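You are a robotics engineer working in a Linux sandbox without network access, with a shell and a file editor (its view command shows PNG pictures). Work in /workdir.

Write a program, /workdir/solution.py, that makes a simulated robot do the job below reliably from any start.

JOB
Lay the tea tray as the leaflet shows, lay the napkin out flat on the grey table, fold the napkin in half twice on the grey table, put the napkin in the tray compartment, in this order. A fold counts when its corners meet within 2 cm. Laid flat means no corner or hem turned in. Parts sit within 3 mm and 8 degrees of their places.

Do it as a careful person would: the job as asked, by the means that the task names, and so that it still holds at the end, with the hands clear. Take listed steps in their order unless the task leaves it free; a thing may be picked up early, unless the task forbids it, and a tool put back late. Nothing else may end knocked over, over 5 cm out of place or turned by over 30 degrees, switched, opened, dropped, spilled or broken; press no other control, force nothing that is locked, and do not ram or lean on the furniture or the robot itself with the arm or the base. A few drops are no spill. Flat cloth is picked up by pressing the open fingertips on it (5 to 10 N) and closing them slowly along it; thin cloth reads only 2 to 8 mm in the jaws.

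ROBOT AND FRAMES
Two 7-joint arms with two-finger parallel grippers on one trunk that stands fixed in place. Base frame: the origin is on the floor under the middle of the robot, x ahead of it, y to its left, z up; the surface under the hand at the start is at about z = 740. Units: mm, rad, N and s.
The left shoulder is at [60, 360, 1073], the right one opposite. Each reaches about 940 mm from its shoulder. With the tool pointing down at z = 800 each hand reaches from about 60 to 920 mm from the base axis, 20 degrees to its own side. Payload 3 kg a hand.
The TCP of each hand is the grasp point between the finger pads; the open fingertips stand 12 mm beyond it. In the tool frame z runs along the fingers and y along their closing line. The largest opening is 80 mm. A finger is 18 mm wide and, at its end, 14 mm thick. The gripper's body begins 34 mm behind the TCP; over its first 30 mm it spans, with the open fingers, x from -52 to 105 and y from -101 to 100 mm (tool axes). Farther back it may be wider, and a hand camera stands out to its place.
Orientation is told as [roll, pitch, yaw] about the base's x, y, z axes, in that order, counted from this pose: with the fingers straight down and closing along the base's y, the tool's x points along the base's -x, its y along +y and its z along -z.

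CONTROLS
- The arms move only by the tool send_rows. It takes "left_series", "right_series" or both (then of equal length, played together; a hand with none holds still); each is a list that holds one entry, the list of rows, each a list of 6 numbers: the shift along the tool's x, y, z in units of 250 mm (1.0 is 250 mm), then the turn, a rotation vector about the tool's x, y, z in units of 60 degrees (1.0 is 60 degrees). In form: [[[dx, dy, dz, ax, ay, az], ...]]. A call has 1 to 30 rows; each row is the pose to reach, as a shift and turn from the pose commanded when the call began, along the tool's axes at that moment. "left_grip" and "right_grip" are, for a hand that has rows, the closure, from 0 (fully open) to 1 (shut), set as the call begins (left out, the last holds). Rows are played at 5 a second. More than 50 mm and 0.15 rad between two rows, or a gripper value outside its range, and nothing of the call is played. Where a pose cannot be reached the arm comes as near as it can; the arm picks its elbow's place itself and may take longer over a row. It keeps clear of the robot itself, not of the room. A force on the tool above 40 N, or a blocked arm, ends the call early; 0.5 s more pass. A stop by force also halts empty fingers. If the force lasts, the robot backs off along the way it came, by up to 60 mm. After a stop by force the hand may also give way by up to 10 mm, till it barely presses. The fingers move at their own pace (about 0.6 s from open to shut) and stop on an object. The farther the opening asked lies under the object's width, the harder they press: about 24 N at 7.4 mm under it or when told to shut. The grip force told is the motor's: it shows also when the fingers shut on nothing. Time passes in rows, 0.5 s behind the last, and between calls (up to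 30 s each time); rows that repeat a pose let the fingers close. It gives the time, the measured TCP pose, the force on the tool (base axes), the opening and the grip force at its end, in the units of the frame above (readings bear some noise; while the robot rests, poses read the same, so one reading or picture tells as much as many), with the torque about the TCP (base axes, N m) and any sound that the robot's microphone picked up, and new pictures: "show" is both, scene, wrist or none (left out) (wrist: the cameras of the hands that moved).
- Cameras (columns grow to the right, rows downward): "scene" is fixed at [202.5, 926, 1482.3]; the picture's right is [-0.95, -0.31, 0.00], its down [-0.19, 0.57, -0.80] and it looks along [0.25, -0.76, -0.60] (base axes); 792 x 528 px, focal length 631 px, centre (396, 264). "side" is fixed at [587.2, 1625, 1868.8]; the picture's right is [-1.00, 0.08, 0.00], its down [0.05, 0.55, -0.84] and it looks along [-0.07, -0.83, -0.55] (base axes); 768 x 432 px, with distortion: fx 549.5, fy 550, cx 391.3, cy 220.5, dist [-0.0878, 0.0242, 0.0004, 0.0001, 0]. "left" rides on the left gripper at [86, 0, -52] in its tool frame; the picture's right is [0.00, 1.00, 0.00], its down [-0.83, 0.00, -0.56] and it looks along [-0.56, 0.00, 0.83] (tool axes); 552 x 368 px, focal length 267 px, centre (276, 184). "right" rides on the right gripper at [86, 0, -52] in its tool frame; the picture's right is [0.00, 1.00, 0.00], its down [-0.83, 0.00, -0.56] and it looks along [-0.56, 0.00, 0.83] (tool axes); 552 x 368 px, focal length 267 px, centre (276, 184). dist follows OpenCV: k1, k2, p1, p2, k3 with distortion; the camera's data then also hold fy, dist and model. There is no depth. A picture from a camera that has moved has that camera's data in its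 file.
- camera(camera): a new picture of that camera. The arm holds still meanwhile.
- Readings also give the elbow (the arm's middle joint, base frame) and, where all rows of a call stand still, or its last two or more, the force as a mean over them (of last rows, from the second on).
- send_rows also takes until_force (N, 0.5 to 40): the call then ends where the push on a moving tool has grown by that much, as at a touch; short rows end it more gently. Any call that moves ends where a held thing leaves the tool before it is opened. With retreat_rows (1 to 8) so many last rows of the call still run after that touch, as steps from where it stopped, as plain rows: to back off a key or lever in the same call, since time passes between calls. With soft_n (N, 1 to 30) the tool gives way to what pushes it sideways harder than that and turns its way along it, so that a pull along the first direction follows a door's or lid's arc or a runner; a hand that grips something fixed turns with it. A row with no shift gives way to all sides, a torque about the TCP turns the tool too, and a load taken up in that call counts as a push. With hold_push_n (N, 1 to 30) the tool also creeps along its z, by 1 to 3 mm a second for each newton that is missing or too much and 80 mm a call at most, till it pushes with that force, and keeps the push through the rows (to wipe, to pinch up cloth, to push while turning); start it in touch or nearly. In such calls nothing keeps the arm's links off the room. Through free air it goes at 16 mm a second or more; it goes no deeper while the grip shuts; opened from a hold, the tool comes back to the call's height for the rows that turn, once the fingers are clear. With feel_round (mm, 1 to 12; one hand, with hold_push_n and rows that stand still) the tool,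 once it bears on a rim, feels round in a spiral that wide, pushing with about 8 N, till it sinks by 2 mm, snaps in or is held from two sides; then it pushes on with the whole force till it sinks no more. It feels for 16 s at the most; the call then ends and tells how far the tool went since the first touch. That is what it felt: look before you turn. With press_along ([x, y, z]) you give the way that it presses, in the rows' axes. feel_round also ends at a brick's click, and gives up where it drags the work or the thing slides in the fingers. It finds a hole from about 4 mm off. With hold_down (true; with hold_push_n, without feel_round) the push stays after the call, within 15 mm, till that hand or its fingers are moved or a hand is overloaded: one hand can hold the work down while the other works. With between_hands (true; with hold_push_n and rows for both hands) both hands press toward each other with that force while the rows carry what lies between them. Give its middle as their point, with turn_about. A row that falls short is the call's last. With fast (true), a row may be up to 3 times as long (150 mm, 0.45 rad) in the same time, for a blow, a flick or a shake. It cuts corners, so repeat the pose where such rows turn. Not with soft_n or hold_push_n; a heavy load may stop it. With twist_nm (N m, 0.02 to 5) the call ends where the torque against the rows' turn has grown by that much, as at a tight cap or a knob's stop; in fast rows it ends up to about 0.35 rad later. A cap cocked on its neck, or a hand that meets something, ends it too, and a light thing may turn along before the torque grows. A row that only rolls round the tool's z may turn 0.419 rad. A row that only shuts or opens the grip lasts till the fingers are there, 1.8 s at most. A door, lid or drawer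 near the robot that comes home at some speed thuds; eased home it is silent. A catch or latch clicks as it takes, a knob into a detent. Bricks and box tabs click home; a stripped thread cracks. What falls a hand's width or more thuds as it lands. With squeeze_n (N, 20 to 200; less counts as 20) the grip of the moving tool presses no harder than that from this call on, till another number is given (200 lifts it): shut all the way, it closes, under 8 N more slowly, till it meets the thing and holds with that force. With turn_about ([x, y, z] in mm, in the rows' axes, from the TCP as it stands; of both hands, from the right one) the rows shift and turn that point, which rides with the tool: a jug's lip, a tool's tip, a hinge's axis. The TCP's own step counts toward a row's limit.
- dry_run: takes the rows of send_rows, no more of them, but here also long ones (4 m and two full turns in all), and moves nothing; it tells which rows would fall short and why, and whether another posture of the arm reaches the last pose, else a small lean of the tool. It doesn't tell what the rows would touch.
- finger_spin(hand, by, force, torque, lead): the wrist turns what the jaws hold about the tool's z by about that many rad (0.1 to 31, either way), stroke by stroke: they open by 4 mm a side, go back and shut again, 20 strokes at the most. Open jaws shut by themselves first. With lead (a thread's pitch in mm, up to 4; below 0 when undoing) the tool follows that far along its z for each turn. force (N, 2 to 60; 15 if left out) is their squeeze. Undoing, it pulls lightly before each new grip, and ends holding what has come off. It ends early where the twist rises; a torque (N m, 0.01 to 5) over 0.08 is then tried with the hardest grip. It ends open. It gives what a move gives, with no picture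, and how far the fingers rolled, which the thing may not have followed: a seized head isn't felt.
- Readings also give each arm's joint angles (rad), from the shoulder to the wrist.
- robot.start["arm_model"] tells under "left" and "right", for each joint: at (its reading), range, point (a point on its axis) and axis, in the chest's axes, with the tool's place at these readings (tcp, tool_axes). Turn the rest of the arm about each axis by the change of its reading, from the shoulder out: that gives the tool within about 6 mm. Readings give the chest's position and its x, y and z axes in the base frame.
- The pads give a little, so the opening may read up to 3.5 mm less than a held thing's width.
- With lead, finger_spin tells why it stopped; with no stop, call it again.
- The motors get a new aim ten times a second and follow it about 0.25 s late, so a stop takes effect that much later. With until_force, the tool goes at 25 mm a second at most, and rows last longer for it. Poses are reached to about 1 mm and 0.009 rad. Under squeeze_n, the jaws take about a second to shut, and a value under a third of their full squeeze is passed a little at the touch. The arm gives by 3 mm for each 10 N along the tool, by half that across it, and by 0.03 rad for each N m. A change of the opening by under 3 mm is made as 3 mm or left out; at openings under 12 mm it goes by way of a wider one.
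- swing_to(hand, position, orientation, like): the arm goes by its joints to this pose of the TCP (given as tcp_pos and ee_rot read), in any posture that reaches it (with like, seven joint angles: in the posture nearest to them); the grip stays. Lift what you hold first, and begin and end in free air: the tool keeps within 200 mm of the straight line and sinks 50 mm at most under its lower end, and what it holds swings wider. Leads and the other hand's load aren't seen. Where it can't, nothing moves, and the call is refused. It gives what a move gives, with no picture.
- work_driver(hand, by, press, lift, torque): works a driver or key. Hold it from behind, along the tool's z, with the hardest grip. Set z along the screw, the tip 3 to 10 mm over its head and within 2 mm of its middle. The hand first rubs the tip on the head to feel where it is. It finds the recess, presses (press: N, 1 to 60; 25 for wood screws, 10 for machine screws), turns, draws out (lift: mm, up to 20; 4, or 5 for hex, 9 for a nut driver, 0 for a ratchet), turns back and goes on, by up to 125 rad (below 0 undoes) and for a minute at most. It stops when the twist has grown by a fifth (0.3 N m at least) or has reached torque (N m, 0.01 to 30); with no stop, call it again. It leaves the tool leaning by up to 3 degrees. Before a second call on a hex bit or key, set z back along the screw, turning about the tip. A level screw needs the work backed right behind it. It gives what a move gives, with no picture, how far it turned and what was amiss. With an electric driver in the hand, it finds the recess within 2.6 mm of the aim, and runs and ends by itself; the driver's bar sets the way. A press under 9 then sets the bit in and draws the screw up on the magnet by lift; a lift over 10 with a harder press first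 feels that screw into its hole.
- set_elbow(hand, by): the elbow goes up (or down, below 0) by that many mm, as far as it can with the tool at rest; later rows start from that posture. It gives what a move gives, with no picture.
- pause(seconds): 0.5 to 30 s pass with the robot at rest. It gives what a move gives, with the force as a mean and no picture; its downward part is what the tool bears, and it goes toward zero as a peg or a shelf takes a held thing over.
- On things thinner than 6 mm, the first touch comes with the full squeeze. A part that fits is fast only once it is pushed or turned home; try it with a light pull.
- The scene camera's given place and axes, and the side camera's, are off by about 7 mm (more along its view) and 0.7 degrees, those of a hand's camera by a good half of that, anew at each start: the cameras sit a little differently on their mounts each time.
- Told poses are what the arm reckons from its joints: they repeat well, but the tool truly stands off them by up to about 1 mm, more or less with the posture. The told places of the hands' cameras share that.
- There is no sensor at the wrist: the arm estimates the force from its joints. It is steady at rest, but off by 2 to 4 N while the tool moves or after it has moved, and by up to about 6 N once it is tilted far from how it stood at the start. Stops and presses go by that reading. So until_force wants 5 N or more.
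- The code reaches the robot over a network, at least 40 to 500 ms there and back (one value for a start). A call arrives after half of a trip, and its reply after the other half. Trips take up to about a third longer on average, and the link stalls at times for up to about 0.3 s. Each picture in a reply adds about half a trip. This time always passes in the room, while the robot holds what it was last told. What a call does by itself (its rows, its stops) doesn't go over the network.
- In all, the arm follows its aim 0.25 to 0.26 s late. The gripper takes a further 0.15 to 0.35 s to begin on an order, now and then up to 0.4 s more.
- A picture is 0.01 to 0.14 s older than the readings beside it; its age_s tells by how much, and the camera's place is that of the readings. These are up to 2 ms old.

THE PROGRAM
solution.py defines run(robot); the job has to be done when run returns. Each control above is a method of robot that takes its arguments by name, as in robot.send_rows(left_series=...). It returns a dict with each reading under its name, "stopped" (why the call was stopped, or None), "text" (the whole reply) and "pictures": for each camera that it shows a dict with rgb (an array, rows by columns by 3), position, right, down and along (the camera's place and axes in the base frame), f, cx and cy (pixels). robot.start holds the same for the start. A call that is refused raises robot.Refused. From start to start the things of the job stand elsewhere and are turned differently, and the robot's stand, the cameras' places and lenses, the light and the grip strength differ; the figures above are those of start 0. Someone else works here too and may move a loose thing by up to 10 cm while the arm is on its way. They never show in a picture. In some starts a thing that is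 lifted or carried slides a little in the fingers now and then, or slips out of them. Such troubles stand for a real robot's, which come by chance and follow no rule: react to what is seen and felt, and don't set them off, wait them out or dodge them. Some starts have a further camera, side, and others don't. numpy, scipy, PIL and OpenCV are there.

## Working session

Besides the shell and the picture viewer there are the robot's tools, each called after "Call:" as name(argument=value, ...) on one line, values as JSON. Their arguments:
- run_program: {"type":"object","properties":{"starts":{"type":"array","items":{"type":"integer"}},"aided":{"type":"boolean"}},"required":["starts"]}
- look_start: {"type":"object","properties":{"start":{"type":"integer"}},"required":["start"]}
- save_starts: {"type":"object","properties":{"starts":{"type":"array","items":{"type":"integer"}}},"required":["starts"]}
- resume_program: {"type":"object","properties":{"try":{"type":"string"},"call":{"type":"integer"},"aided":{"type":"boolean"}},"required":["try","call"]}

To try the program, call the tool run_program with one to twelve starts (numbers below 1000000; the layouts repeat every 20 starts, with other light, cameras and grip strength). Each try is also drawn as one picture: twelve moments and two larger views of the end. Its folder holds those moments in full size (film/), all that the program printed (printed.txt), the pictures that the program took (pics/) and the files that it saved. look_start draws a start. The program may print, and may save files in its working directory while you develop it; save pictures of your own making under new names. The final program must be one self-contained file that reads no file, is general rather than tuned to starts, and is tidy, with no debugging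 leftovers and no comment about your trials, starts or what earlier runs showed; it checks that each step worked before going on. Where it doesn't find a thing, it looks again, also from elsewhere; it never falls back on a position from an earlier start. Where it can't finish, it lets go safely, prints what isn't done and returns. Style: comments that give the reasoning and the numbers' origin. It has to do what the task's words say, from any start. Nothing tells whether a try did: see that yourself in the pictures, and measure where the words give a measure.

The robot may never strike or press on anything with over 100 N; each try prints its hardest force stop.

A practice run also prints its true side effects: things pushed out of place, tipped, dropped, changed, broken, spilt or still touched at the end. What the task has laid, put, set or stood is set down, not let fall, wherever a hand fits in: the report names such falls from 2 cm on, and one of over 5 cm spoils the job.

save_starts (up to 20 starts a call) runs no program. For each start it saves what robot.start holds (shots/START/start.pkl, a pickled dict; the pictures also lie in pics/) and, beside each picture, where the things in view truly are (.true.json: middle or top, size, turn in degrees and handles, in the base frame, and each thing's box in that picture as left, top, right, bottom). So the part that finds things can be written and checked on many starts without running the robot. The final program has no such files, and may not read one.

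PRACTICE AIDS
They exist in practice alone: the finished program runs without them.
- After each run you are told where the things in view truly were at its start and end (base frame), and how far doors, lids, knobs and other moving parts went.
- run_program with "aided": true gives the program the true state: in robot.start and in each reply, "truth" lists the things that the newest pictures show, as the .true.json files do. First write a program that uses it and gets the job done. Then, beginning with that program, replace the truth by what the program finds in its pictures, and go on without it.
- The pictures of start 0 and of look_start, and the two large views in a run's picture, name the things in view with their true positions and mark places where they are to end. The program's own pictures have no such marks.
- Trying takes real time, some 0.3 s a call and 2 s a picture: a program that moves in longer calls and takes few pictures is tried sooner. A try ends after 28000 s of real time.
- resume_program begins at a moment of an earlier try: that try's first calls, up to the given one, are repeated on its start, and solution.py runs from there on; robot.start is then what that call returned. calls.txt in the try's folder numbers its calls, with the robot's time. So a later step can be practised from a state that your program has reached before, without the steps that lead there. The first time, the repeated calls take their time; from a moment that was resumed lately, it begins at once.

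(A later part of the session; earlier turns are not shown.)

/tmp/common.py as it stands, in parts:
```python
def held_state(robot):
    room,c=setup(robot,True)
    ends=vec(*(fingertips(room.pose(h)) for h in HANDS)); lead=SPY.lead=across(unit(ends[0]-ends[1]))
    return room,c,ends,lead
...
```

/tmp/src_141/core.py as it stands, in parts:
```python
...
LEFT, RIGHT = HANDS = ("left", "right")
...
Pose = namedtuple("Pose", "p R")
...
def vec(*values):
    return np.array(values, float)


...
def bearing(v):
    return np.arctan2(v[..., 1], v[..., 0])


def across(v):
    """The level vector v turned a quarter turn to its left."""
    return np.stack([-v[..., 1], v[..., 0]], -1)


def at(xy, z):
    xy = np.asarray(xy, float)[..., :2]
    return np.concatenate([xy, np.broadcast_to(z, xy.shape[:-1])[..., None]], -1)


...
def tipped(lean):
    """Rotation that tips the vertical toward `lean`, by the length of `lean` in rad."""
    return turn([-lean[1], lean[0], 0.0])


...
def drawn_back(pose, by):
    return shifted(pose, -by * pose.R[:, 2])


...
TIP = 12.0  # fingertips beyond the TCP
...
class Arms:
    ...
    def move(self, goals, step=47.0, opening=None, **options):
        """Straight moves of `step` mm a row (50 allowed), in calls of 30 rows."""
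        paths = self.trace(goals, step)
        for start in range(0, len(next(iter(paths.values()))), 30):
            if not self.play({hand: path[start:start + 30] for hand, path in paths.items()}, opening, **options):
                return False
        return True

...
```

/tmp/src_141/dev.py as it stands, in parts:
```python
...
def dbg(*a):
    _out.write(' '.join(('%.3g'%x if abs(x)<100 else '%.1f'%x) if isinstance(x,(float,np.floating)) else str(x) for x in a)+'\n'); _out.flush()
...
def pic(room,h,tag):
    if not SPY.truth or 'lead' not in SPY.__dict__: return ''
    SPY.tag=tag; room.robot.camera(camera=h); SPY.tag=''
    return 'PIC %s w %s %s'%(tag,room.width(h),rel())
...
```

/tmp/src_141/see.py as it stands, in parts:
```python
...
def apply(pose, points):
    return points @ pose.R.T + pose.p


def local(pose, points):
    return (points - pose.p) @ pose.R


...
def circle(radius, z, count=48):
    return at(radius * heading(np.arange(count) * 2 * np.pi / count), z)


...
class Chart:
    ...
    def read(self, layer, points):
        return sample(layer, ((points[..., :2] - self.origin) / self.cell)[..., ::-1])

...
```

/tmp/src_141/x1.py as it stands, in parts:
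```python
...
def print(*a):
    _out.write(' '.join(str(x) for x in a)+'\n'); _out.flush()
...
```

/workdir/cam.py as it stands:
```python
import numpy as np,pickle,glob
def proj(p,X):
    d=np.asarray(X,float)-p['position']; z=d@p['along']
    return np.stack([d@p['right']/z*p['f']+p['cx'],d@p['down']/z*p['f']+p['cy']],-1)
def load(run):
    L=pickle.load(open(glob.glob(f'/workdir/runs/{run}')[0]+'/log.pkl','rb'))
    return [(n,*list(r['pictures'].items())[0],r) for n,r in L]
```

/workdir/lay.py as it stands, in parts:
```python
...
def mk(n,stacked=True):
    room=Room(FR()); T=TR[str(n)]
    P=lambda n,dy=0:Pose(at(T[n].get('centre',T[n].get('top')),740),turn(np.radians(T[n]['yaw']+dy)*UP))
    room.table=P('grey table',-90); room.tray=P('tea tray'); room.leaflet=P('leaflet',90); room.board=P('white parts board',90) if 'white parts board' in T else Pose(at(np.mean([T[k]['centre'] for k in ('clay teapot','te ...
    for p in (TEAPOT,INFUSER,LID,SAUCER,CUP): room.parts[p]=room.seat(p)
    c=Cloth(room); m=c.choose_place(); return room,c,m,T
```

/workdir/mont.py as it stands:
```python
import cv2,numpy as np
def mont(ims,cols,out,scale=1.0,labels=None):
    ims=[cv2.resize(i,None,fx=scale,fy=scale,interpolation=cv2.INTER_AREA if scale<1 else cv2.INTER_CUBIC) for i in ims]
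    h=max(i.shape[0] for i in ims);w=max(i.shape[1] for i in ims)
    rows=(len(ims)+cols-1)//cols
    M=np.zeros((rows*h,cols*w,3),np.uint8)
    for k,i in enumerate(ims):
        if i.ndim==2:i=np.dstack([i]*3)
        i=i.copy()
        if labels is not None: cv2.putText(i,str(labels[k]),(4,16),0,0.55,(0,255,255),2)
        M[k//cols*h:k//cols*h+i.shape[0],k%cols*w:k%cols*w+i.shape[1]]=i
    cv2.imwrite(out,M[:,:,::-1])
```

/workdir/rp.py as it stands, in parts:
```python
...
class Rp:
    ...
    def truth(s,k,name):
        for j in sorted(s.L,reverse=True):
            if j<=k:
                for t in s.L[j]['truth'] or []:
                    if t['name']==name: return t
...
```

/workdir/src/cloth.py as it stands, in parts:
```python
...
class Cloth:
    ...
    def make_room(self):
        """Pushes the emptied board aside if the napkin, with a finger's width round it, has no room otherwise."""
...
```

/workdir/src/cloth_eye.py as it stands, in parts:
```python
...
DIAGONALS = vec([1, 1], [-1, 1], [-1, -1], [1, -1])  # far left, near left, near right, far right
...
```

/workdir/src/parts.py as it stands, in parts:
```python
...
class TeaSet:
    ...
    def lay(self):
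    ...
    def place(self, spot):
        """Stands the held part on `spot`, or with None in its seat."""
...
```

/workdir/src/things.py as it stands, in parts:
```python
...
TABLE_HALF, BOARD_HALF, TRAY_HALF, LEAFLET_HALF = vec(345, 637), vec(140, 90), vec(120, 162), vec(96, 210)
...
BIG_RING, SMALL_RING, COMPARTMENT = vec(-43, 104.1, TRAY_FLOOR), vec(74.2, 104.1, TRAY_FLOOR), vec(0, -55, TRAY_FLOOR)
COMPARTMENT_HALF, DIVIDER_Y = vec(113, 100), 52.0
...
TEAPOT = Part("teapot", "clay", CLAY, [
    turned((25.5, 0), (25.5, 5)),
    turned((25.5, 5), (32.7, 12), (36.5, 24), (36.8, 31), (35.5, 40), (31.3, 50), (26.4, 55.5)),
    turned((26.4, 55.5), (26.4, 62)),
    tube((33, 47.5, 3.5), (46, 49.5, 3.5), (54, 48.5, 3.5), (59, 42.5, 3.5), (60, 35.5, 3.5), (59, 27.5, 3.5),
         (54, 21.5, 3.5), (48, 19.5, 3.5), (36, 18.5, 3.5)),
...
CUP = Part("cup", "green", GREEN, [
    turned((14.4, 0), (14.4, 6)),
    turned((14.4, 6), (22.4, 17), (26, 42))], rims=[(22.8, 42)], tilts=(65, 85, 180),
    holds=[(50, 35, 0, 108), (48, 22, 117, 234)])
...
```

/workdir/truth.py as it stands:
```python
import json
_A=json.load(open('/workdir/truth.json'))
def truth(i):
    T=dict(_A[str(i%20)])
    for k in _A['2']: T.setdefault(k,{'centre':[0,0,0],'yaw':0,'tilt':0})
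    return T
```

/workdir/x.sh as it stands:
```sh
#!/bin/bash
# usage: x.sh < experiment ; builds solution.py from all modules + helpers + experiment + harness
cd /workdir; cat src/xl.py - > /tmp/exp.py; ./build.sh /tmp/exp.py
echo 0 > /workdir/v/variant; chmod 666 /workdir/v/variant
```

```bash
cd /workdir; cat lay.py feas.py /tmp/e8.py /tmp/e6.py; grep -nE "COMPARTMENT|TRAY_|SEATS|RING" src/things.py | head -30; sed -n 1,289p src/room.py
```

```text
exec(open('/workdir/lib.py').read())
import json
TR=json.load(open('/workdir/truth.json'))
class FR:
    start={}
def mk(n,stacked=True):
    room=Room(FR()); T=TR[str(n)]
    P=lambda n,dy=0:Pose(at(T[n].get('centre',T[n].get('top')),740),turn(np.radians(T[n]['yaw']+dy)*UP))
    room.table=P('grey table',-90); room.tray=P('tea tray'); room.leaflet=P('leaflet',90); room.board=P('white parts board',90) if 'white parts board' in T else Pose(at(np.mean([T[k]['centre'] for k in ('clay teapot','tea infuser','teapot lid','cup saucer','tea cup')],0),740),np.eye(3))
    for p in (TEAPOT,INFUSER,LID,SAUCER,CUP): room.parts[p]=room.seat(p)
    c=Cloth(room); m=c.choose_place(); return room,c,m,T
exec(open('/workdir/lay.py').read())
from multiprocessing import Pool
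class S(Sheet):
    def __init__(s,tips):
        s.tips=s.frame=tips; s.middle=tips.mean(0); s.handles=[Corner(t,None,1) for t in tips]
    def within(s,line):
        e=unit(np.roll(s.tips,-1,0)-s.tips); return line[np.min([(line-t)@across(k) for t,k in zip(s.tips,e)],0)>11]
def one(L):
    room,c,m,T=mk(L)
    if m<20:
        c.push_board=lambda g: setattr(room,'board',Pose(g,room.board.R)); c.make_room()
    o='L%d %s'%(L,c.place); s=S(c.place+DIAGONALS*160)
    msgs=[]; globals()['dbg']=lambda *a: msgs.append(a)
    class Stop(Exception): pass
    def stop(p,*a): c.p=p; raise Stop
    c.approach=stop
    def tr(f,*a):
        try: f(*a)
        except Stop: return ' '+' '.join(str(np.round(x,2)) if isinstance(x,float) else str(x) for x in msgs[-1]).replace('np.float64','')
        except Failed: return ' FAIL'
    o+=tr(c.first_fold,s)
    l,r=(fingertips(c.p[h][-4]) for h in HANDS); u=unit(l-r); n=across(u); mid=(l+r)/2-66*n
    o+=tr(c.second_fold,S(mid+DIAGONALS@vec(160*u,80*n)))
    l,r=(fingertips(c.p[h][-1]) for h in HANDS); u=unit(l-r); n=across(u); mid=(l+r)/2-66*n
    o+=tr(c.stow,S(mid+DIAGONALS@vec(84*u,84*n)))+' %.2f'%norm(yaw_and_lean(*[(h,p[0]) for h,p in c.p.items()][0])[1])
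    return o.replace("'",'').replace('(','').replace(')','').replace(',','')
with Pool(2) as P:
    for o in P.imap(one,range(20)): print(o)
def run(robot):
    room,c=setup(robot,2); c.fold_and_stow(); c.withdraw(); dbg(c.doubts)
def run(robot):
    room,c,ends,lead=held_state(robot)
    v=variant()
    room.rest(HANDS,3,opening=60); c.rise(); pic(room,RIGHT,'rel'); SPY.last=vec(*SPY.truth['napkin']['own_corners']); side=unit(ends[0]-ends[1])
    diag=-unit(lead+side); C=corners(); tip=(C@lead).min()*lead+(C@side).min()*side
    bite,opening=((32,76),(48,80),(24,60))[v]
    spot=tip-bite*diag; e=112-bite
    landing=[(-150,250),(-90,170),(-30,110),(e-25,55),(e,32),(e-4,14),(e-10,8)]
    for twist in sorted(wrap(bearing(room.tray.R[:,0])+np.arange(4)*np.pi/2-bearing(lead)),key=abs):
        [task]=hoist(spot[None],diag,twist,apply(room.tray,COMPARTMENT),landing,250)
        if paths:=c.stance([task._replace(yaws=facing(diag))],40): break
    way=heading(bearing(diag)+twist); [(h,path)]=paths.items(); dbg('PIC plan',h,twist,way,yaw_and_lean(h,path[0]))
    c.pinch(paths,opening,FIRM); dbg(shut(room,paths,spot,lead))
    c.carry({h:path[:-2]},opening); SPY.lead=heading(bearing(lead)+twist); dbg(pic(room,h,'low'))
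    c.smooth({h:shifted(path[-1],-8*UP)},60); dbg(pic(room,h,'open'))
    final(c)
7:TABLE_HALF, BOARD_HALF, TRAY_HALF, LEAFLET_HALF = vec(345, 637), vec(140, 90), vec(120, 162), vec(96, 210)
8:BOARD_TOP, TRAY_FLOOR, TRAY_RIM, TRAY_WALL, LEAFLET_TOP = 8.0, 8.0, 24.0, 5.75, 265.0
9:BIG_RING, SMALL_RING, COMPARTMENT = vec(-43, 104.1, TRAY_FLOOR), vec(74.2, 104.1, TRAY_FLOOR), vec(0, -55, TRAY_FLOOR)
10:COMPARTMENT_HALF, DIVIDER_Y = vec(113, 100), 52.0
15:    for outward, distance, ends in sides(TRAY_HALF):
17:        edges.append(line_edges(view, pose, *ends + UP * TRAY_RIM * (eye @ outward < distance), outward, WARM, 16))
19:            edges.append(line_edges(view, pose, *ends + UP * TRAY_RIM - outward * TRAY_WALL, -outward, LIGHT, 16))
20:    for (centre, radius), side in itertools.product(((BIG_RING, 30.3), (SMALL_RING, 24.25)), (-1, 1)):
123:SEATS = {TEAPOT: (None, BIG_RING), INFUSER: (TEAPOT, 22 * UP), LID: (INFUSER, 43 * UP),
124:         SAUCER: (None, SMALL_RING), CUP: (SAUCER, 7 * UP)}


# ---------------------------------------------------------------- the room


def eye_pose(target, distance, yaw=0.0, tilt=0.0):
    """The tool's pose at which its camera looks at `target`, `tilt` ahead of straight down."""
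    R = attitude(yaw, (CAMERA_PITCH - tilt) * heading(yaw))
    return Pose(target - distance * (R @ CAMERA.R)[:, 2] - R @ CAMERA.p, R)


# Between them these two views cover the table's front half. A hand with nothing to do waits here.
LOOKOUT = {LEFT: eye_pose(vec(510, 420, TABLE), 440), RIGHT: eye_pose(vec(510, -290, TABLE), 440)}
HANDS_APART = 230.0  # two half widths of a hand, and some air


def hand_boxes(opening):
    """Fingers, palm, camera and wrist as boxes: least and greatest x, half width in y, and z of the front face."""
    finger = opening / 2
    return vec([-9, 9, finger + 14.5, TIP], [-11, 11, finger + 21, -6], [-11, 11, finger + 27, -14], [-20, 20, 101, -34],
               [-32, 32, 102, -42], [-52, 0, 18, -43], [0, 115, 20, -46], [-55, 55, 55, -100])


def clearance(pose, opening, points, radii=0.0, enough=50):
    """The least distance from the hand to these points or balls, up to `enough`; below zero they are in its way."""
    near = norm(points - drawn_back(pose, 130).p) - radii < 180 + enough
    x, y, z = local(pose, points[near]).T
    x_low, x_high, half, front = hand_boxes(opening).T[..., None]
    back = np.where(front > -100, -115, -280)
    beyond = np.stack([np.maximum(x_low - x, x - x_high), abs(y) - half, np.maximum(z - front, back - z)], -1)
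    distances = norm(np.maximum(beyond, 0)) + np.minimum(beyond.max(-1), 0)
    return np.min(distances - np.broadcast_to(radii, near.shape)[near], initial=enough)


def hand_corners(pose, opening):
    return apply(pose, np.vstack([box((low, high), (-half, half), [z]) for low, high, half, z in hand_boxes(opening)]))


def arm_balls(hand, pose):
    """Centres and radii of balls that fill the arm from the hand up to the elbow. The forearm bulges inward."""
    (wrist, slope), top = wrist_of(hand, pose), drawn_back(pose, WRIST_BACK).p
    inward = SIDE[hand] * np.cross(pose.R[:, 2], unit(top - wrist))
    upward = np.sin(slope) * UP - np.cos(slope) * unit(at(wrist - SHOULDER[hand], 0))
    balls = [(drawn_back(pose, back).p, 52) for back in (110, 155, 200, 245)]
    balls += [(wrist + up * upward + aside * inward, radius) for up, aside, radius in
              ((0, 0, 56), (0, 75, 52), (70, 85, 42), (140, 80, 40), (210, 40, 58), (290, 0, 62), (393, 0, 100))]
    return map(np.array, zip(*balls))


def arm_gap(poses, opening):
    """The least distance between the two arms, with the hands at these poses."""
    balls = {hand: tuple(arm_balls(hand, poses[hand])) for hand in HANDS}
    (left, left_radii), (right, right_radii) = balls.values()
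    gaps = [np.min(norm(left[:, None] - right) - left_radii[:, None] - right_radii)]
    shell = np.vstack([box(np.linspace(low, high, 4), np.linspace(-half, half, 7), (z, z - 40))
                       for low, high, half, z in hand_boxes(opening)])
    for hand in HANDS:
        gaps.append(clearance(poses[OTHER[hand]], opening, apply(poses[hand], shell), enough=100))
        gaps.append(clearance(poses[OTHER[hand]], opening, *balls[hand], enough=100))
    return min(gaps)


def above(hand, point, height, yaw):
    """The pose that points at `point` from `height`, as nearly straight down as the arm's reach allows."""
    outward = unit((point - SHOULDER[hand])[:2])
    poses = [drawn_back(Pose(point, attitude(yaw, lean * outward)), height) for lean in np.linspace(-0.6, 0.6, 13)]
    return max(poses, key=lambda pose: min(comfort(hand, pose), 0.4) - 0.2 * norm(lean_of(-pose.R[:, 2])))


class Room(Arms):
    """Keeps track of where things are, and moves the hands clear of them."""

    def __init__(self, robot):
        super().__init__(robot)
        self.chart = Chart(vec(550, 0), vec(400, 850), 3.0)  # all that the arms reach
        self.mount, self.parts, self.seated = {}, {}, set()
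        self.table = self.leaflet = self.board = self.tray = None
        self.napkin = np.zeros((0, 3))
        self.false_leads = []  # places where the part now wanted seemed to be, but from close by was not

    # ------------------------------------------------------------ looking

    def look(self, hand):
        picture = self.robot.camera(camera=hand)["pictures"][hand]
        if hand not in self.mount:
            self.mount[hand] = rough_mount(picture)
        view = View(picture, self.mount[hand]).hide_fingers(self.width(hand))
        if self.leaflet:  # its pictures of the things must not pass for the things
            view.hide(self.leaflet_points())
        return view

    def vantage(self, hand, point, height, yaw):
        """As above(), but as much nearer to the lookout as keeps the hand off the wall and the leaflet."""
        obstacles = self.obstacles()
        poses = (above(hand, point + share * (LOOKOUT[hand].p - point), height * (1 - share), yaw) for share in np.arange(0, 1, 0.1))
        return next((pose for pose in poses if clearance(pose, 80, obstacles) > 20), LOOKOUT[hand])

    def look_round(self, hand, point, height, turns=(-0.8, 0.8)):
        """Pictures of a place from above it; turning the wrist takes the camera round it."""
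        yaws = bearing(point - SHOULDER[hand]) - SIDE[hand] * 0.3 + vec(*turns)
        now = yaw_and_lean(hand, self.pose(hand))[0]
        views = []
        for yaw in yaws if abs(yaws[0] - now) < abs(yaws[-1] - now) else yaws[::-1]:
            self.go(hand, self.vantage(hand, point, height, yaw), opening=80)
            views.append(self.look(hand))
        return views

    def survey(self):
        """Finds the table and what is on it, and the hand cameras' true mounts."""
        views = []
        for poses in ({hand: eye_pose(vec(690, 50 + 230 * SIDE[hand], TABLE), 490, tilt=0.45) for hand in HANDS}, LOOKOUT):
            self.move({hand: [pose, pose] for hand, pose in poses.items()}, opening=80)
            views += [self.look(hand) for hand in HANDS]
        chart, slopes = self.chart, self.chart.slopes(views, TABLE)
        # The robot's own base plate has an edge like the table's front, but beyond that comes the darker floor.
        bright = mean_seen([chart.lay(view, np.minimum(view.channels[LIGHT] / np.median(view.channels[LIGHT]), 0.9), TABLE) for view in views])
        front = grid((20, TABLE_HALF[1] - 100), 6) + vec(30 - TABLE_HALF[0], 0, 0)
        self.table = chart.best_pose(lambda R: chart.outline(slopes, TABLE_HALF, R) * chart.around(bright, front @ R.T), range(-4, 5))
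        self.find_tray(views)
        slopes *= self.bare_table(views)[..., None]

        def leaflet_foot(R):
            # Of all the lines on the leaflet, only its foot has plain table in front of it.
            rise, foot = chart.rising(slopes, R[:, 0]), vec(-LEAFLET_HALF[0], 0, 0)
            return (chart.around(rise, (grid((0, LEAFLET_HALF[1]), 3) + foot) @ R.T)
                    - chart.around(rise, (grid((6, LEAFLET_HALF[1]), 3) + foot - vec(16, 0, 0)) @ R.T))
        self.leaflet = chart.best_pose(leaflet_foot, range(-20, 21))
        self.find_board(views)
        for hand, name, model in ((LEFT, "board", board_edges), (RIGHT, "tray", tray_edges)):
            own = views[HANDS.index(hand)::2] + self.look_round(hand, getattr(self, name).p, 270, (-1.3, 0, 1.3))
            self.mount[hand], pose = fine_mount([view.picture for view in own], self.mount[hand], getattr(self, name), model)
            setattr(self, name, pose)
            self.go(hand, LOOKOUT[hand])
            dbg("MOUNT", hand, self.mount[hand] * [1, 1, 1, 57, 57, 57], off(name, pose))
        dbg("ROOM", off("table", self.table), off("leaflet", self.leaflet))

    def on_table(self, points, margin=15):
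        return outside(self.table, TABLE_HALF, points) < -margin

    def bare_table(self, views):
        """The chart's cells that are on the table and clear of the tray and the napkin."""
        return (self.on_table(self.chart.points) & (outside(self.tray, TRAY_HALF, self.chart.points) > 20)
                & ~grown(self.chart.share(views, "yellow", TABLE) > 0, 3))

    def find_tray(self, views):
        chart = self.chart
        wood = chart.share(views, "wood", TABLE + 16) * self.on_table(chart.points, 10)
        rough = chart.best_pose(lambda R: chart.around(wood, grid(TRAY_HALF, chart.cell) @ R.T), range(0, 180, 3))
        poses = [fit(views, nudged(rough, vec(0, 0, 0, 0, 0, way)), tray_edges, LEVEL, (12, 7, 4, 2)) for way in (0, np.pi)]
        # The outline is the same either way round; the rings tell which it is.
        self.tray = max(poses, key=lambda pose: sum(
            scan([view], pose, lambda *seen: tray_edges(*seen)[-4:], grid((9, 9), 1.5), 2.5)[0] for view in views))
        if chart.read(wood, apply(self.tray, grid(TRAY_HALF, 10))).mean() < 0.35:
            raise Failed("the tea tray is not to be seen")

    def find_board(self, views):
        chart = self.chart
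        allowed = self.bare_table(views) & (outside(self.leaflet, LEAFLET_HALF + vec(0, 60), chart.points) > 20)
        slopes = chart.slopes(views, TABLE + BOARD_TOP) * allowed[..., None]
        rough = chart.best_pose(lambda R: chart.outline(slopes, BOARD_HALF, R), range(-90, 90, 3))
        self.board = fit(views, rough, board_edges, LEVEL, (6, 3))

    def overview(self):
        """Looks from both lookouts, and searches anew for whatever is not where it was."""
        for hand in HANDS:
            self.go(hand, LOOKOUT[hand], opening=80)
        views = [self.look(hand) for hand in HANDS]
        riding = {part: compose(inverse(self.tray), self.parts[part]) for part in self.seated}
        self.tray = fit(views, self.tray, tray_edges, LEVEL, (5, 2))
        dbg("TRAY", agreement(views[1:], self.tray, tray_edges)[0], off("tray", self.tray))
        if agreement(views[1:], self.tray, tray_edges)[0] < 0.45:
            self.find_tray(views)
        self.parts.update({part: compose(self.tray, pose) for part, pose in riding.items()})
        self.find_napkin(views)
        self.find_parts(views)

    def find_napkin(self, views):
        """Points that the napkin may fill: those that every view shows yellow. Crumpled, it is about 60 mm high."""
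        on_table = self.on_table(self.chart.points, 0)
        self.napkin = np.vstack([
            at(self.chart.points[::3, ::3][grown(on_table & (self.chart.share(views, "yellow", z) > 0.9), -2)[::3, ::3]], z)
            for z in TABLE + vec(5, 25, 45, 60)])

    def worth_a_look(self, points):
        return np.all([self.on_table(points)] + [norm(points - place[:2]) > 35 for place in self.false_leads], 0)

    def find_parts(self, views):
        """Confirms the parts that are still in their places, then searches what is left of the pictures for the others."""
        lost = []
        for part in (TEAPOT, CUP, LID, SAUCER, INFUSER):  # the most distinct first
            pose = self.parts.get(part)
            near = [view for view in views if pose and view.shows(apply(pose, part.points)).mean() > 0.6]
            if pose and (part in self.seated or not near or max(
                    likeness([view], fit([view], pose, part.edges, LEVEL, (4, 2)), part) for view in near) > 0.45):
                continue
            lost.append(part)
            self.parts.pop(part, None)
        for view, (part, pose) in itertools.product(views, self.parts.items()):
            part.hide(view, pose)
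        for part in lost:
            score, pose = find_part(views, part, self.chart, self.worth_a_look(self.chart.points), self.ground)
            dbg("FOUND", part.name, score, off(part, pose))
            if score > 0.45:
                self.parts[part] = pose
                for view in views:
                    part.hide(view, pose)

    # ------------------------------------------------------------ what is where

    def seat(self, part):
        """The part's place as the leaflet shows it. The teapot's handle (its x) points to the small ring."""
        support, offset = SEATS[part]
        return compose(self.tray if support is None else self.parts[support], Pose(offset, np.eye(3)))

    def sits(self, part, mm, degrees):
        """Whether the part is within these limits of its seat."""
        error = compose(inverse(self.seat(part)), self.parts[part])
        shift, twist = apply(error, part.middle) - part.middle, abs(bearing(error.R[:, 0])) * (part is TEAPOT)
        return max(norm(shift[:2]), abs(shift[2])) < mm and max(tilt_of(error), twist) < np.radians(degrees)

    def ground(self, points):
        return (TABLE + BOARD_TOP * (outside(self.board, BOARD_HALF, points) < 0)
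                + TRAY_FLOOR * (outside(self.tray, TRAY_HALF, points) < 0))

    def leaflet_points(self):
        face = grid(LEAFLET_HALF + vec(0, 15), 16)
        return apply(self.leaflet, at(face, np.minimum(1.55 * (face[:, 0] + LEAFLET_HALF[0]), LEAFLET_TOP)))  # it leans back 33 degrees

    def obstacles(self, *but):
        """Points of the wall at the table's right end and of all that stands on the table, but for the things named."""
        rims = [np.linspace(*ends, 70) for half in (TRAY_HALF, TRAY_HALF - TRAY_WALL) for _, _, ends in sides(half)]
        rims.append(grid((TRAY_HALF[0], TRAY_WALL / 2), 5) + vec(0, DIVIDER_Y, 0))
        wall = box(np.arange(-345, 345, 25), [-TABLE_HALF[1]], np.arange(0, 700, 25))
        return np.vstack([apply(self.tray, at(np.vstack(rims), TRAY_RIM)), apply(self.table, wall), self.leaflet_points(),
                          *([] if "napkin" in but else [self.napkin]),
                          *(apply(pose, part.points) for part, pose in self.parts.items() if part not in but)])

    # ------------------------------------------------------------ moving

    def route(self, hand, goal, load):
        """Waypoints to `goal`: the straight line, or else the least rise and detour that keep clear and within reach.

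        load: points of what the hand holds, in the tool frame.
        """
        start, obstacles, routes = self.pose(hand), self.obstacles(), []
        nearest = cKDTree(obstacles)

        def room_at(pose):
            room = min(clearance(pose, 80, obstacles), arm_gap({hand: pose, OTHER[hand]: self.pose(OTHER[hand])}, 80) / 2)
            if load is not None:
                room = min(room, nearest.query(apply(pose, load[::5]), distance_upper_bound=50)[0].min())
            return min(room / 15, 1 + 3 * comfort(hand, pose), 1)

        enough = min(room_at(start), room_at(goal)) - 0.1
        for rise, outward in itertools.product((None, 0, 40, 80, 130), (0, 70)):
            level = max(start.p[2], goal.p[2]) + (rise or 0)
            ends = [start, goal] if rise is None else [Pose(at(pose.p, level), pose.R) for pose in (start, goal)]
            middle = between(hand, *ends, [0.5])[0]
            points = [ends[0], shifted(middle, outward * unit(at(middle.p - SHOULDER[hand], 0))), ends[1], goal]
            room = min(room_at(pose) for a, b in zip([start] + points, points)
                       for pose in between(hand, a, b, np.linspace(0, 1, rows_needed(hand, a, b, 25) + 1)[1:]))
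            if room >= enough:
                return points
            routes.append((room, points))
        dbg("NO CLEAR ROUTE", enough, [r[0] for r in routes])
        return best_of(routes)

    def go(self, hand, goal, load=None, opening=None):
        """Through free air to `goal`."""
        def raised(pose):
            return Pose(at(pose.p, max(pose.p[2], TABLE + 150)), pose.R)  # above the lidded teapot

        # Straight lines wind the arm up little by little, till its elbow is at the wall or a joint at its
        # limit. So long ways with an empty hand go by the joints, and end in the plain posture.
        far = load is None and (norm((goal.p - self.pose(hand).p)[:2]) > 120 or norm(goal.p - self.pose(hand).p) > 170)
        for by_joints, outward in ((far, 0), (True, 0), (True, 120)):
            if by_joints:
                # Close under its shoulder the arm can jam at the ends of its wrist joints; outward it comes free.
                start = shifted(raised(self.pose(hand)), outward * unit(at(self.pose(hand).p - SHOULDER[hand], 0)))
                if norm(start.p - self.pose(hand).p) > 5:
                    self.move({hand: start}, opening=opening)
                self.swing(hand, raised(goal))
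            if rows_needed(hand, self.pose(hand), goal, 3) == 1 and (opening or 0) < self.width(hand) + 3:
                return
            if self.move({hand: self.route(hand, goal, load)}, step=47 if load is None else 35, opening=opening):
                return
            if "left the tool" in (self.reading["stopped"] or ""):
                raise Failed("it slipped out of the fingers")
        raise Failed(f"the {hand} hand does not get to its goal")
```

```bash
cd /workdir; cat lib.py; cat > /tmp/layouts.py <<'E'
exec(open('/workdir/lay.py').read())
ims=[]
for L in range(20):
    room,c,m,T=mk(L)
    if m<20:
        c.push_board=lambda g: setattr(room,'board',Pose(g,room.board.R)); c.make_room()
    im=np.full((230,390,3),255,np.uint8); px=lambda p:np.stack([(650-p[...,1])*.3,(950-p[...,0])*.3],-1).astype(np.int32)
    rect=lambda pose,h,col,o=0:cv2.polylines(im,[px(apply(pose,at(DIAGONALS*h,0)+o))],True,col)
    rect(room.table,TABLE_HALF,(99,99,99)); rect(room.tray,TRAY_HALF,(0,80,160)); rect(room.tray,COMPARTMENT_HALF,(0,160,0),COMPARTMENT); rect(room.board,BOARD_HALF,(200,0,0)); rect(room.leaflet,LEAFLET_HALF,(200,0,200))
    rect(Pose(at(c.place,740),np.eye(3)),vec(163,163),(0,200,220))
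    for p in (TEAPOT,CUP): cv2.circle(im,px(room.parts[p].p).tolist(),11,(0,0,200))
    cv2.putText(im,str(L),(5,20),0,.6,(0,0,0)); ims.append(im)
    print(L,c.place.round(),room.tray.p[:2].round(),round(np.degrees(bearing(room.tray.R[:,0]))),apply(room.tray,COMPARTMENT)[:2].round(),local(room.tray,at(c.place,740))[:2].round(), (room.table.p[0]-345).round())
cv2.imwrite('v/a.jpg',np.vstack([np.hstack(ims[i:i+4]) for i in range(0,20,4)]))
E
python3 /tmp/layouts.py
```

```text
# dev: load the src modules into one namespace
import os,glob,pickle
def dbg(*a): pass
for _f in ('core','see','things','room','parts','cloth_eye','cloth'):
    if os.path.exists(f'/workdir/src/{_f}.py'): exec(compile(open(f'/workdir/src/{_f}.py').read(),_f+'.py','exec'))
from cam import load
from mont import mont
from truth import truth
np.set_printoptions(suppress=True,precision=2,linewidth=220)
def draw(pic,view,items,scale=2,crop=None):
    im=cv2.resize(pic['rgb'],None,fx=scale,fy=scale,interpolation=cv2.INTER_CUBIC)
    for pose,model in items:
        for e in model(view,pose):
            for u in view.project(apply(pose,e.points)):
                if abs(u).max()<2000: cv2.circle(im,tuple(np.round(((u+.5)*scale-.5)*16).astype(int)),16,(0,255,255),-1,cv2.LINE_AA,4)
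    return im
0 [546. 128.] [ 492. -179.] -89 [ 437. -180.] [-306.   59.] 290.0
1 [540. 104.] [ 511. -281.] -25 [ 488. -331.] [-136.  361.] 290.0
2 [546.  86.] [ 515. -254.] 79 [ 569. -264.] [340.  34.] 290.0
3 [504. 146.] [ 483. -212.] -173 [ 476. -157.] [ -64. -353.] 240.0
4 [528. 116.] [ 487. -267.] -155 [ 464. -217.] [-199. -330.] 240.0
5 [498. 116.] [ 496. -260.] 162 [ 513. -208.] [ 114. -358.] 240.0
6 [486. 122.] [ 522. -230.] 1 [ 523. -285.] [-30. 353.] 290.0
7 [450. 236.] [ 424. -111.] 0 [ 424. -166.] [ 26. 347.] 240.0
8 [504.  32.] [ 464. -320.] -3 [ 461. -375.] [ 22. 354.] 240.0
9 [546. 206.] [ 555. -164.] -9 [ 546. -218.] [-67. 364.] 290.0
10 [498. 110.] [ 466. -241.] -109 [ 414. -223.] [-342.  -84.] 240.0
11 [552. 188.] [ 508. -182.] 118 [ 557. -156.] [ 306. -213.] 290.0
12 [534. 260.] [ 502. -114.] -54 [ 458. -146.] [-284.  246.] 290.0
13 [480. -46.] [ 512. -479.] 5 [ 517. -534.] [  6. 434.] 240.0
14 [540. 134.] [ 461. -254.] -140 [ 426. -212.] [-310. -246.] 240.0
15 [564. 176.] [ 543. -220.] 27 [ 568. -269.] [198. 343.] 290.0
16 [480.  38.] [ 548. -278.] -83 [ 493. -285.] [-322.  -29.] 290.0
17 [462.   8.] [ 471. -337.] -73 [ 418. -353.] [-333.   92.] 240.0
18 [540.  80.] [ 530. -303.] 163 [ 546. -250.] [ 102. -369.] 290.0
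19 [528. 164.] [ 524. -216.] -18 [ 507. -268.] [-114.  363.] 290.0
```

View /workdir/v/a.jpg

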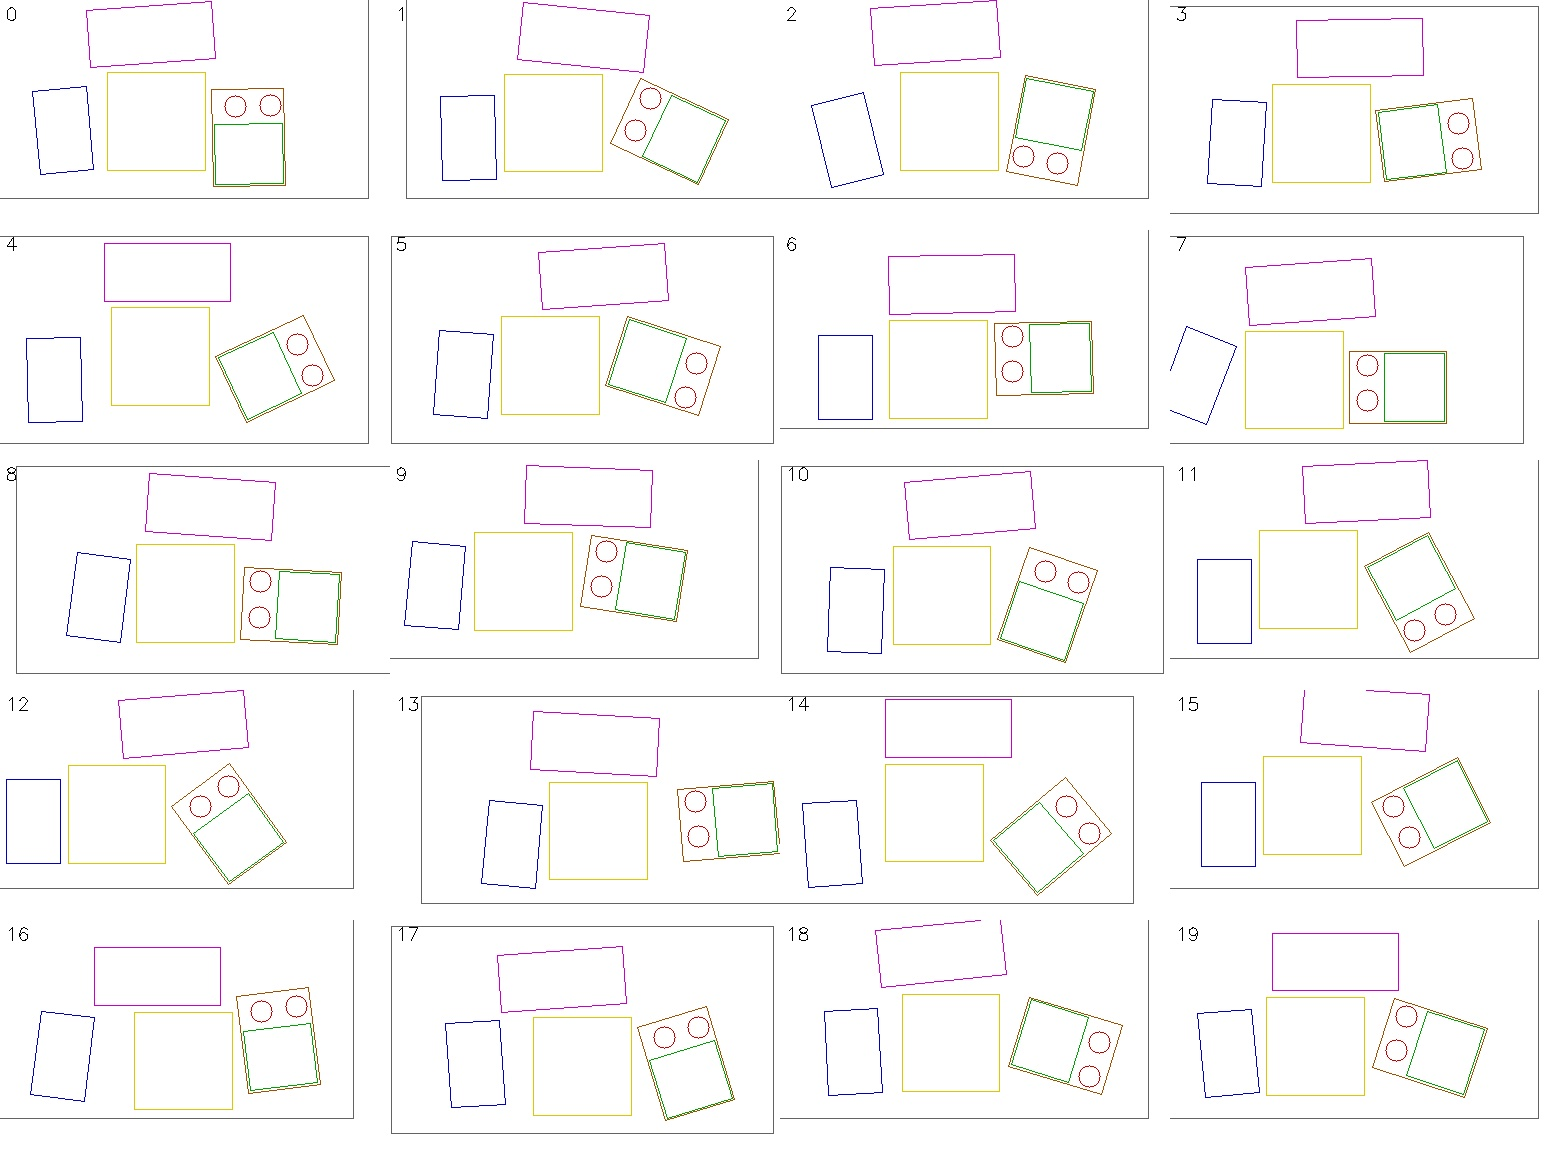

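```bash
cd /workdir; cat shown.py crop.py tipz.py | head -70; for r in 125_start4 126_start4 127_start4 128_start4; do echo == $r; grep -E "PIC|REL|hem|touch" runs/$r/out.txt | cut -c1-160; done; grep -E "REL|SHAPE|FOLD|STOW" runs/144_start69/out.txt | tail -8 | cut -c1-160; grep -A12 STOW runs/144_start6[0248]/out.txt | grep -v '#' | cut -c1-170; python3 shown.py 3 0.9 144_61:down 144_64:down 144_68:down 144_62:down 144_65:down 144_60:down
```

```text
# shown.py COLS SCALE RUN_startN:call,call ...  -> v/a.jpg   (pictures by call number)
import sys,pickle
from mont import *
ims=[];lab=[]
for a in sys.argv[3:]:
    run,calls=a.split(':'); L=pickle.load(open('/workdir/runs/'+run.replace('_','_start')+'/log.pkl','rb'))
    for c in calls.split(','):
        for n,r in L:
            k=int(n.split()[0][1:])
            if c[0].isalpha():
                if not n.split(' ',1)[1].startswith(c): continue
                c0=True
            else: c0=False
            if c0 or ('-' in c and int(c.split('-')[0])<=k<=int(c.split('-')[1])) or ('-' not in c and k==int(c)):
                cam,p=list(r['pictures'].items())[0];im=p['rgb']
                im=im[::-1,::-1] if cam in('left','right') else cv2.resize(im,(552,368),interpolation=cv2.INTER_AREA)
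                ims.append(np.ascontiguousarray(im));lab.append(f'{run} {cam} {n}')
mont(ims,int(sys.argv[1]),'v/a.jpg',float(sys.argv[2]),lab)
# crop.py COLS SIZE RUN_N:tags... : crops round the yellow blob -> v/a.jpg
import sys,pickle
from mont import *
ims=[];lab=[];S=int(sys.argv[2])
for a in sys.argv[3:]:
    run,calls=a.split(':'); L=pickle.load(open('/workdir/runs/'+run.replace('_','_start')+'/log.pkl','rb'))
    for c in calls.split(','):
        c,_,sel=c.partition('@')
        m=[(n,r) for n,r in L if (c in n.split(' ',1)[1] if c[0].isalpha() else n.split()[0]=='#'+c)]
        if sel: m=[m[int(k)] for k in sel.split('+') if -len(m)<=int(k)<len(m)]
        for n,r in m:
            cam,p=list(r['pictures'].items())[0];im=np.ascontiguousarray(p['rgb'][::-1,::-1] if cam in('left','right') else p['rgb'])
            h=cv2.cvtColor(im,cv2.COLOR_RGB2HSV); k=((h[...,0]>17)&(h[...,0]<32)&(h[...,1]>120)).astype(np.uint8); k=cv2.morphologyEx(cv2.morphologyEx(k,cv2.MORPH_OPEN,np.ones((3,3))),cv2.MORPH_CLOSE,np.ones((11,11)))
            nn,_,st,_=cv2.connectedComponentsWithStats(k)
            x,y,w,hh=st[1+st[1:,4].argmax()][:4] if nn>1 else (0,0,552,368)
            s=S/(max(w,hh)*1.2); M=np.array([[s,0,S/2-s*(x+w/2)],[0,s,S/2-s*(y+hh/2)]])
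            ims.append(cv2.warpAffine(im,M,(S,S),flags=cv2.INTER_CUBIC));lab.append(f'{run} {n}')
mont(ims,int(sys.argv[1]),'v/a.jpg',1.0,lab)
# tipz.py COLS HAND RUN_N:tag ... : zoom on the fingertips -> v/a.jpg
import sys,pickle
from mont import *
ims=[];lab=[]
for a in sys.argv[3:]:
    run,calls=a.split(':'); L=pickle.load(open('/workdir/runs/'+run.replace('_','_start')+'/log.pkl','rb'))
    for n,r in L:
        cam,p=list(r['pictures'].items())[0]
        if cam[0] in sys.argv[2] and n.split(' ',1)[1].startswith(tuple(calls.split(','))):
            im=np.ascontiguousarray(p['rgb'][228:368,276-105:276+105][::-1,::-1]); im=np.clip(im*(230./np.percentile(im,99)),0,255).astype(np.uint8)
            ims.append(cv2.resize(im,(480,320),interpolation=cv2.INTER_CUBIC));lab.append(f'{run} {cam[0]} {n} w{r["state"][cam+"_width"]}')
mont(ims,int(sys.argv[1]),'v/a.jpg',0.8,lab)
== 125_start4
PIC swept w 29.5 REL back [17, -6, -4, -7] side [-11, 2, 9, 1] max 29 top 753 open 0.28
PIC folded w 29.5 REL back [17, -6, -5, -7] side [-11, 2, 8, 1] max 30 top 753 open 0.28
REL back [17, -6, -5, -7] side [-11, 2, 8, 1] max 30 top 753 open 0.28
PIC lift w 3.2 REL back [13, -7, -8, 1] side [-14, 3, 6, 4] max 29 top 800 open 0.16
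PIC hang w 3.2 HANG [136, 111, 90, 130]
PIC down w 3.6 REL back [10, -10, 1, -1] side [-10, 3, 5, 1] max 25 top 798 open 0.14
PIC open w 79.9 REL back [8, -12, 7, -3] side [-8, 3, 3, 2] max 23 top 778 open 0.22
PIC end w 79.9 REL back [8, -12, 6, -3] side [-8, 3, 3, 2] max 23 top 778 open 0.22
== 126_start4
REL back [13, -2, 1, -12] side [-9, -1, 7, 3] max 28 top 760 open 0.27
hem -457.5 -17.9 -191.3
touch 752.8 5.22
touch 752.9 3.11
PIC push w 0.0 REL back [12, -2, 1, -12] side [-9, -1, 7, 3] max 26 top 760 open 0.27 ['']
PIC push w 0.0 REL back [9, -1, 2, -10] side [-9, 0, 7, 3] max 23 top 760 open 0.27 ['']
PIC push w 0.0 REL back [4, 0, 3, -7] side [-10, 0, 7, 3] max 19 top 760 open 0.26 ['']
PIC push w 0.0 REL back [3, 0, 3, -6] side [-10, 0, 8, 2] max 19 top 760 open 0.26 ['']
PIC off w 0.0 REL back [5, 0, 2, -7] side [-11, 0, 8, 3] max 19 top 760 open 0.26
PIC end w 0.0 REL back [5, 0, 2, -7] side [-11, 0, 8, 3] max 19 top 759 open 0.26
== 127_start4
PIC swept w 29.5 REL back [17, -6, -5, -6] side [-11, 2, 9, 0] max 30 top 753 open 0.28
PIC folded w 29.5 REL back [17, -6, -5, -6] side [-11, 2, 8, 0] max 29 top 753 open 0.28
right 4.18 PIC push w 0.0 REL back [24, -8, -10, -7] side [-10, 1, 8, 0] max 39 top 762 open 0.28
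PIC off w 0.0 REL back [19, -6, -5, -7] side [-11, 3, 9, 0] max 31 top 753 open 0.28
right 14.1 PIC push w 0.0 REL back [18, -6, -5, -8] side [-10, 2, 9, 0] max 30 top 753 open 0.28
PIC off w 0.0 REL back [18, -6, -5, -8] side [-11, 2, 9, 0] max 30 top 753 open 0.27
right 3.77 PIC push w 0.0 REL back [26, -8, -11, -6] side [-9, 2, 6, 0] max 40 top 760 open 0.27
PIC off w 0.0 REL back [18, -6, -5, -7] side [-11, 2, 9, -1] max 30 top 753 open 0.27
== 128_start4
PIC swept w 29.5 REL back [17, -6, -5, -7] side [-11, 2, 8, 0] max 30 top 753 open 0.28
PIC folded w 29.5 REL back [17, -6, -4, -6] side [-11, 2, 8, 0] max 29 top 753 open 0.28
left 5.4 PIC push w 0.0 REL back [0, -1, 0, 1] side [-10, 2, 8, 0] max 24 top 757 open 0.27
PIC off w 0.0 REL back [13, -5, -3, -6] side [-11, 2, 9, 1] max 27 top 753 open 0.28
left 5.19 PIC push w 0.0 REL back [14, -6, -3, -6] side [-10, 3, 3, 3] max 24 top 753 open 0.27
PIC off w 0.0 REL back [13, -5, -3, -6] side [-12, 2, 7, 2] max 26 top 753 open 0.27
left 5.72 PIC push w 0.0 REL back [0, -1, 1, 1] side [-11, 3, 7, 1] max 23 top 756 open 0.26
PIC off w 0.0 REL back [3, -2, 1, -1] side [-11, 2, 8, 2] max 23 top 754 open 0.27
SHAPE 1 [166.4 333.2] 0.96
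FOLD 2 lean [np.float64(0.36), np.float64(0.0)] len 139
PIC lift w 2.8 REL1 [9, 3] [3, 8]
PIC down w 2.8 REL back [9, 0, 3, -12] side [-8, 0, 7, 2] max 24 top 778 open 0.23
REL back [10, 1, 3, -13] side [-8, -1, 6, 2] max 25 top 761 open 0.26
SHAPE 2 [164.1 169.4] 0.962
STOW -0.126 ['right']
REL back [3, -5, -4, 6] side [2, 6, 14, -21] max 36 top 785 open 0.21
runs/144_start60/out.txt:STOW 0.0265 ['left']
runs/144_start60/out.txt-PIC shut w 6.3 HANG [13, 10, 13, 36]
runs/144_start60/out.txt-PIC lift w 4.7 HANG [14, 11, 14, 37]
--
runs/144_start62/out.txt:STOW -0.326 ['right']
runs/144_start62/out.txt-PIC shut w 4.2 HANG [23, 17, 8, 26]
runs/144_start62/out.txt-PIC lift w 4.2 HANG [23, 18, 9, 26]
--
runs/144_start64/out.txt:STOW 0.476 ['right']
runs/144_start64/out.txt-PIC shut w 6.8 HANG [27, 7, 3, 27]
runs/144_start64/out.txt-PIC lift w 5.6 HANG [27, 7, 4, 56]
--
runs/144_start68/out.txt:STOW 0.0101 ['right']
runs/144_start68/out.txt-PIC shut w 7.8 HANG [13, 2, 1, 26]
runs/144_start68/out.txt-PIC lift w 4.4 HANG [12, 4, 1, 26]
```

View /workdir/v/a.jpg

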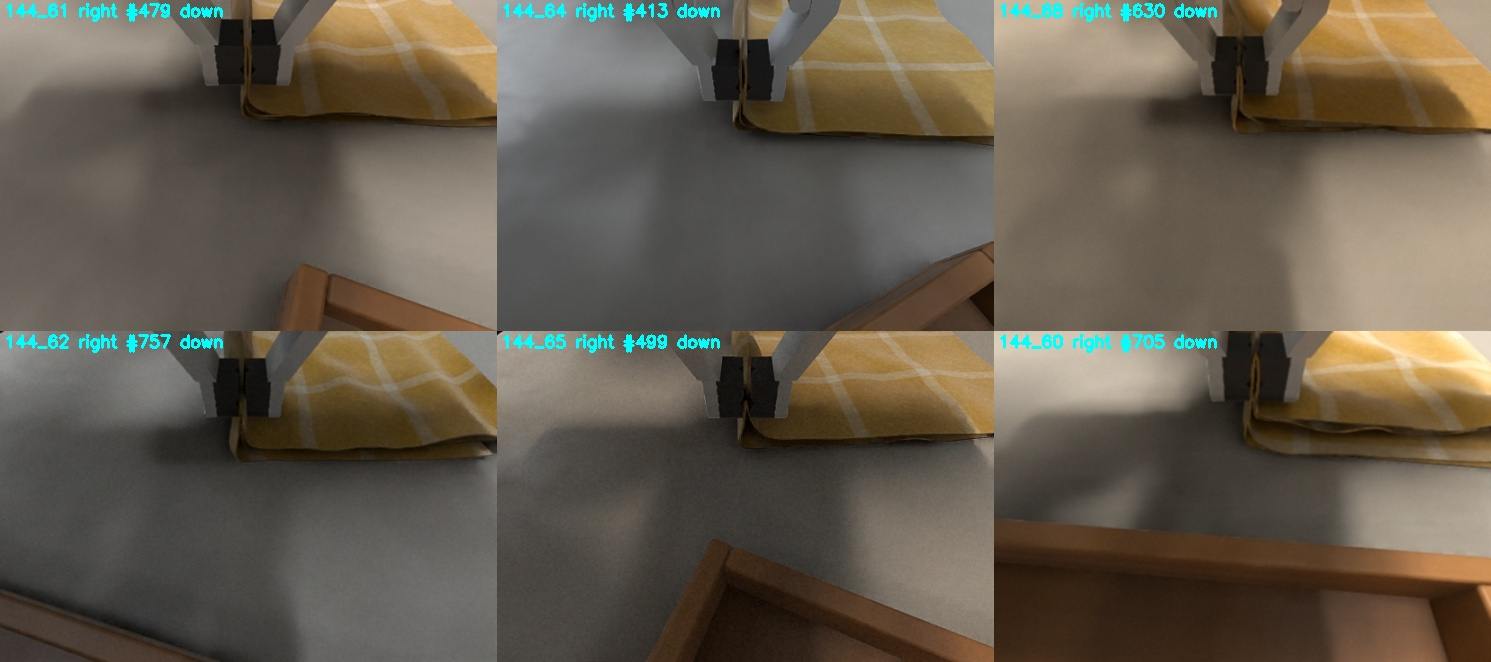

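```bash
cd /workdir
cat > /tmp/e9.py <<'E'
def run(robot):
    room,c,ends,lead=held_state(robot)
    P={h:room.pose(h) for h in HANDS}
    def pose(h,a,z,roll=0,by=0):
        tip=drawn_back(P[h],-TIP); return drawn_back(Pose(tip.p+at((a-45)*lead+by,z-15),tipped(roll*lead)@tip.R),TIP)
    def go(pts,step=20,by=0):
        ok=room.move({h:[pose(h,*p,by=by) for p in pts] for h in HANDS},step=step); return ok
    def hang(tag):
        pic(room,RIGHT,tag); C=vec(*SPY.truth['napkin']['own_corners']); t=drawn_back(room.pose(RIGHT),-TIP).p
        dbg('PIC',tag,'depth',(t[2]-C[:,2]).round(),'ahead',((C-t)[:,:2]@lead).round(),'side',((C-t)[:,:2]@across(lead)).round())
    dbg(pic(room,RIGHT,'start'))
    UPP=[(20,50),(-50,110),(-100,175)]
    for name,pts in (('roll',[(-120,175,0.7),(-15,105,0.7),(70,60,0.7),(95,35,0.45),(105,15,0.35)]),
                     ('plain',[(-190,170),(-85,105),(20,50),(45,15)]),
                     ('high',[(-190,170),(-170,135),(-20,110),(80,50),(105,15)]),
                     ('antiroll',[(-190,175,-0.35),(-85,105,-0.35),(20,50,0),(45,15,0)])):
        go(UPP+pts[:1]); hang('hang'+name); ok=go(pts[1:2]); hang('touch'+name); ok=go(pts[2:3]); dbg(pic(room,RIGHT,'half'+name)); ok=go(pts[3:]); dbg(ok,pic(room,RIGHT,'down'+name))
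    go(UPP+[(90,175)]); go([(-15,105),(-120,50),(-145,15)]); SPY.lead=-lead; dbg(pic(room,RIGHT,'downreverse'))
    go([(-120,50),(-50,110),(0,175)])
    mid=ends.mean(0); by=vec(215,0)-mid
    if go([(45,185)],by=by) and go([(45,60)],by=by):
        hang('gap'); go([(-160,50),(-185,15)],by=by,step=12); dbg(pic(room,RIGHT,'downedge'))
E
cat /tmp/common.py /tmp/e9.py | ./x.sh; python3 mock.py 129_4 188 2>&1 | tail -3
```

```text
2206 solution.py
    s.st=dict(L[0][1]['state']); s.st={k:v for k,v in s.st.items() if 'reach' not in k}; s.st['stopped']=None; s.start=dict(s.st,truth=L[0][1]['truth']); s.i={}; s.n=0
              ~^^^
IndexError: list index out of range
```

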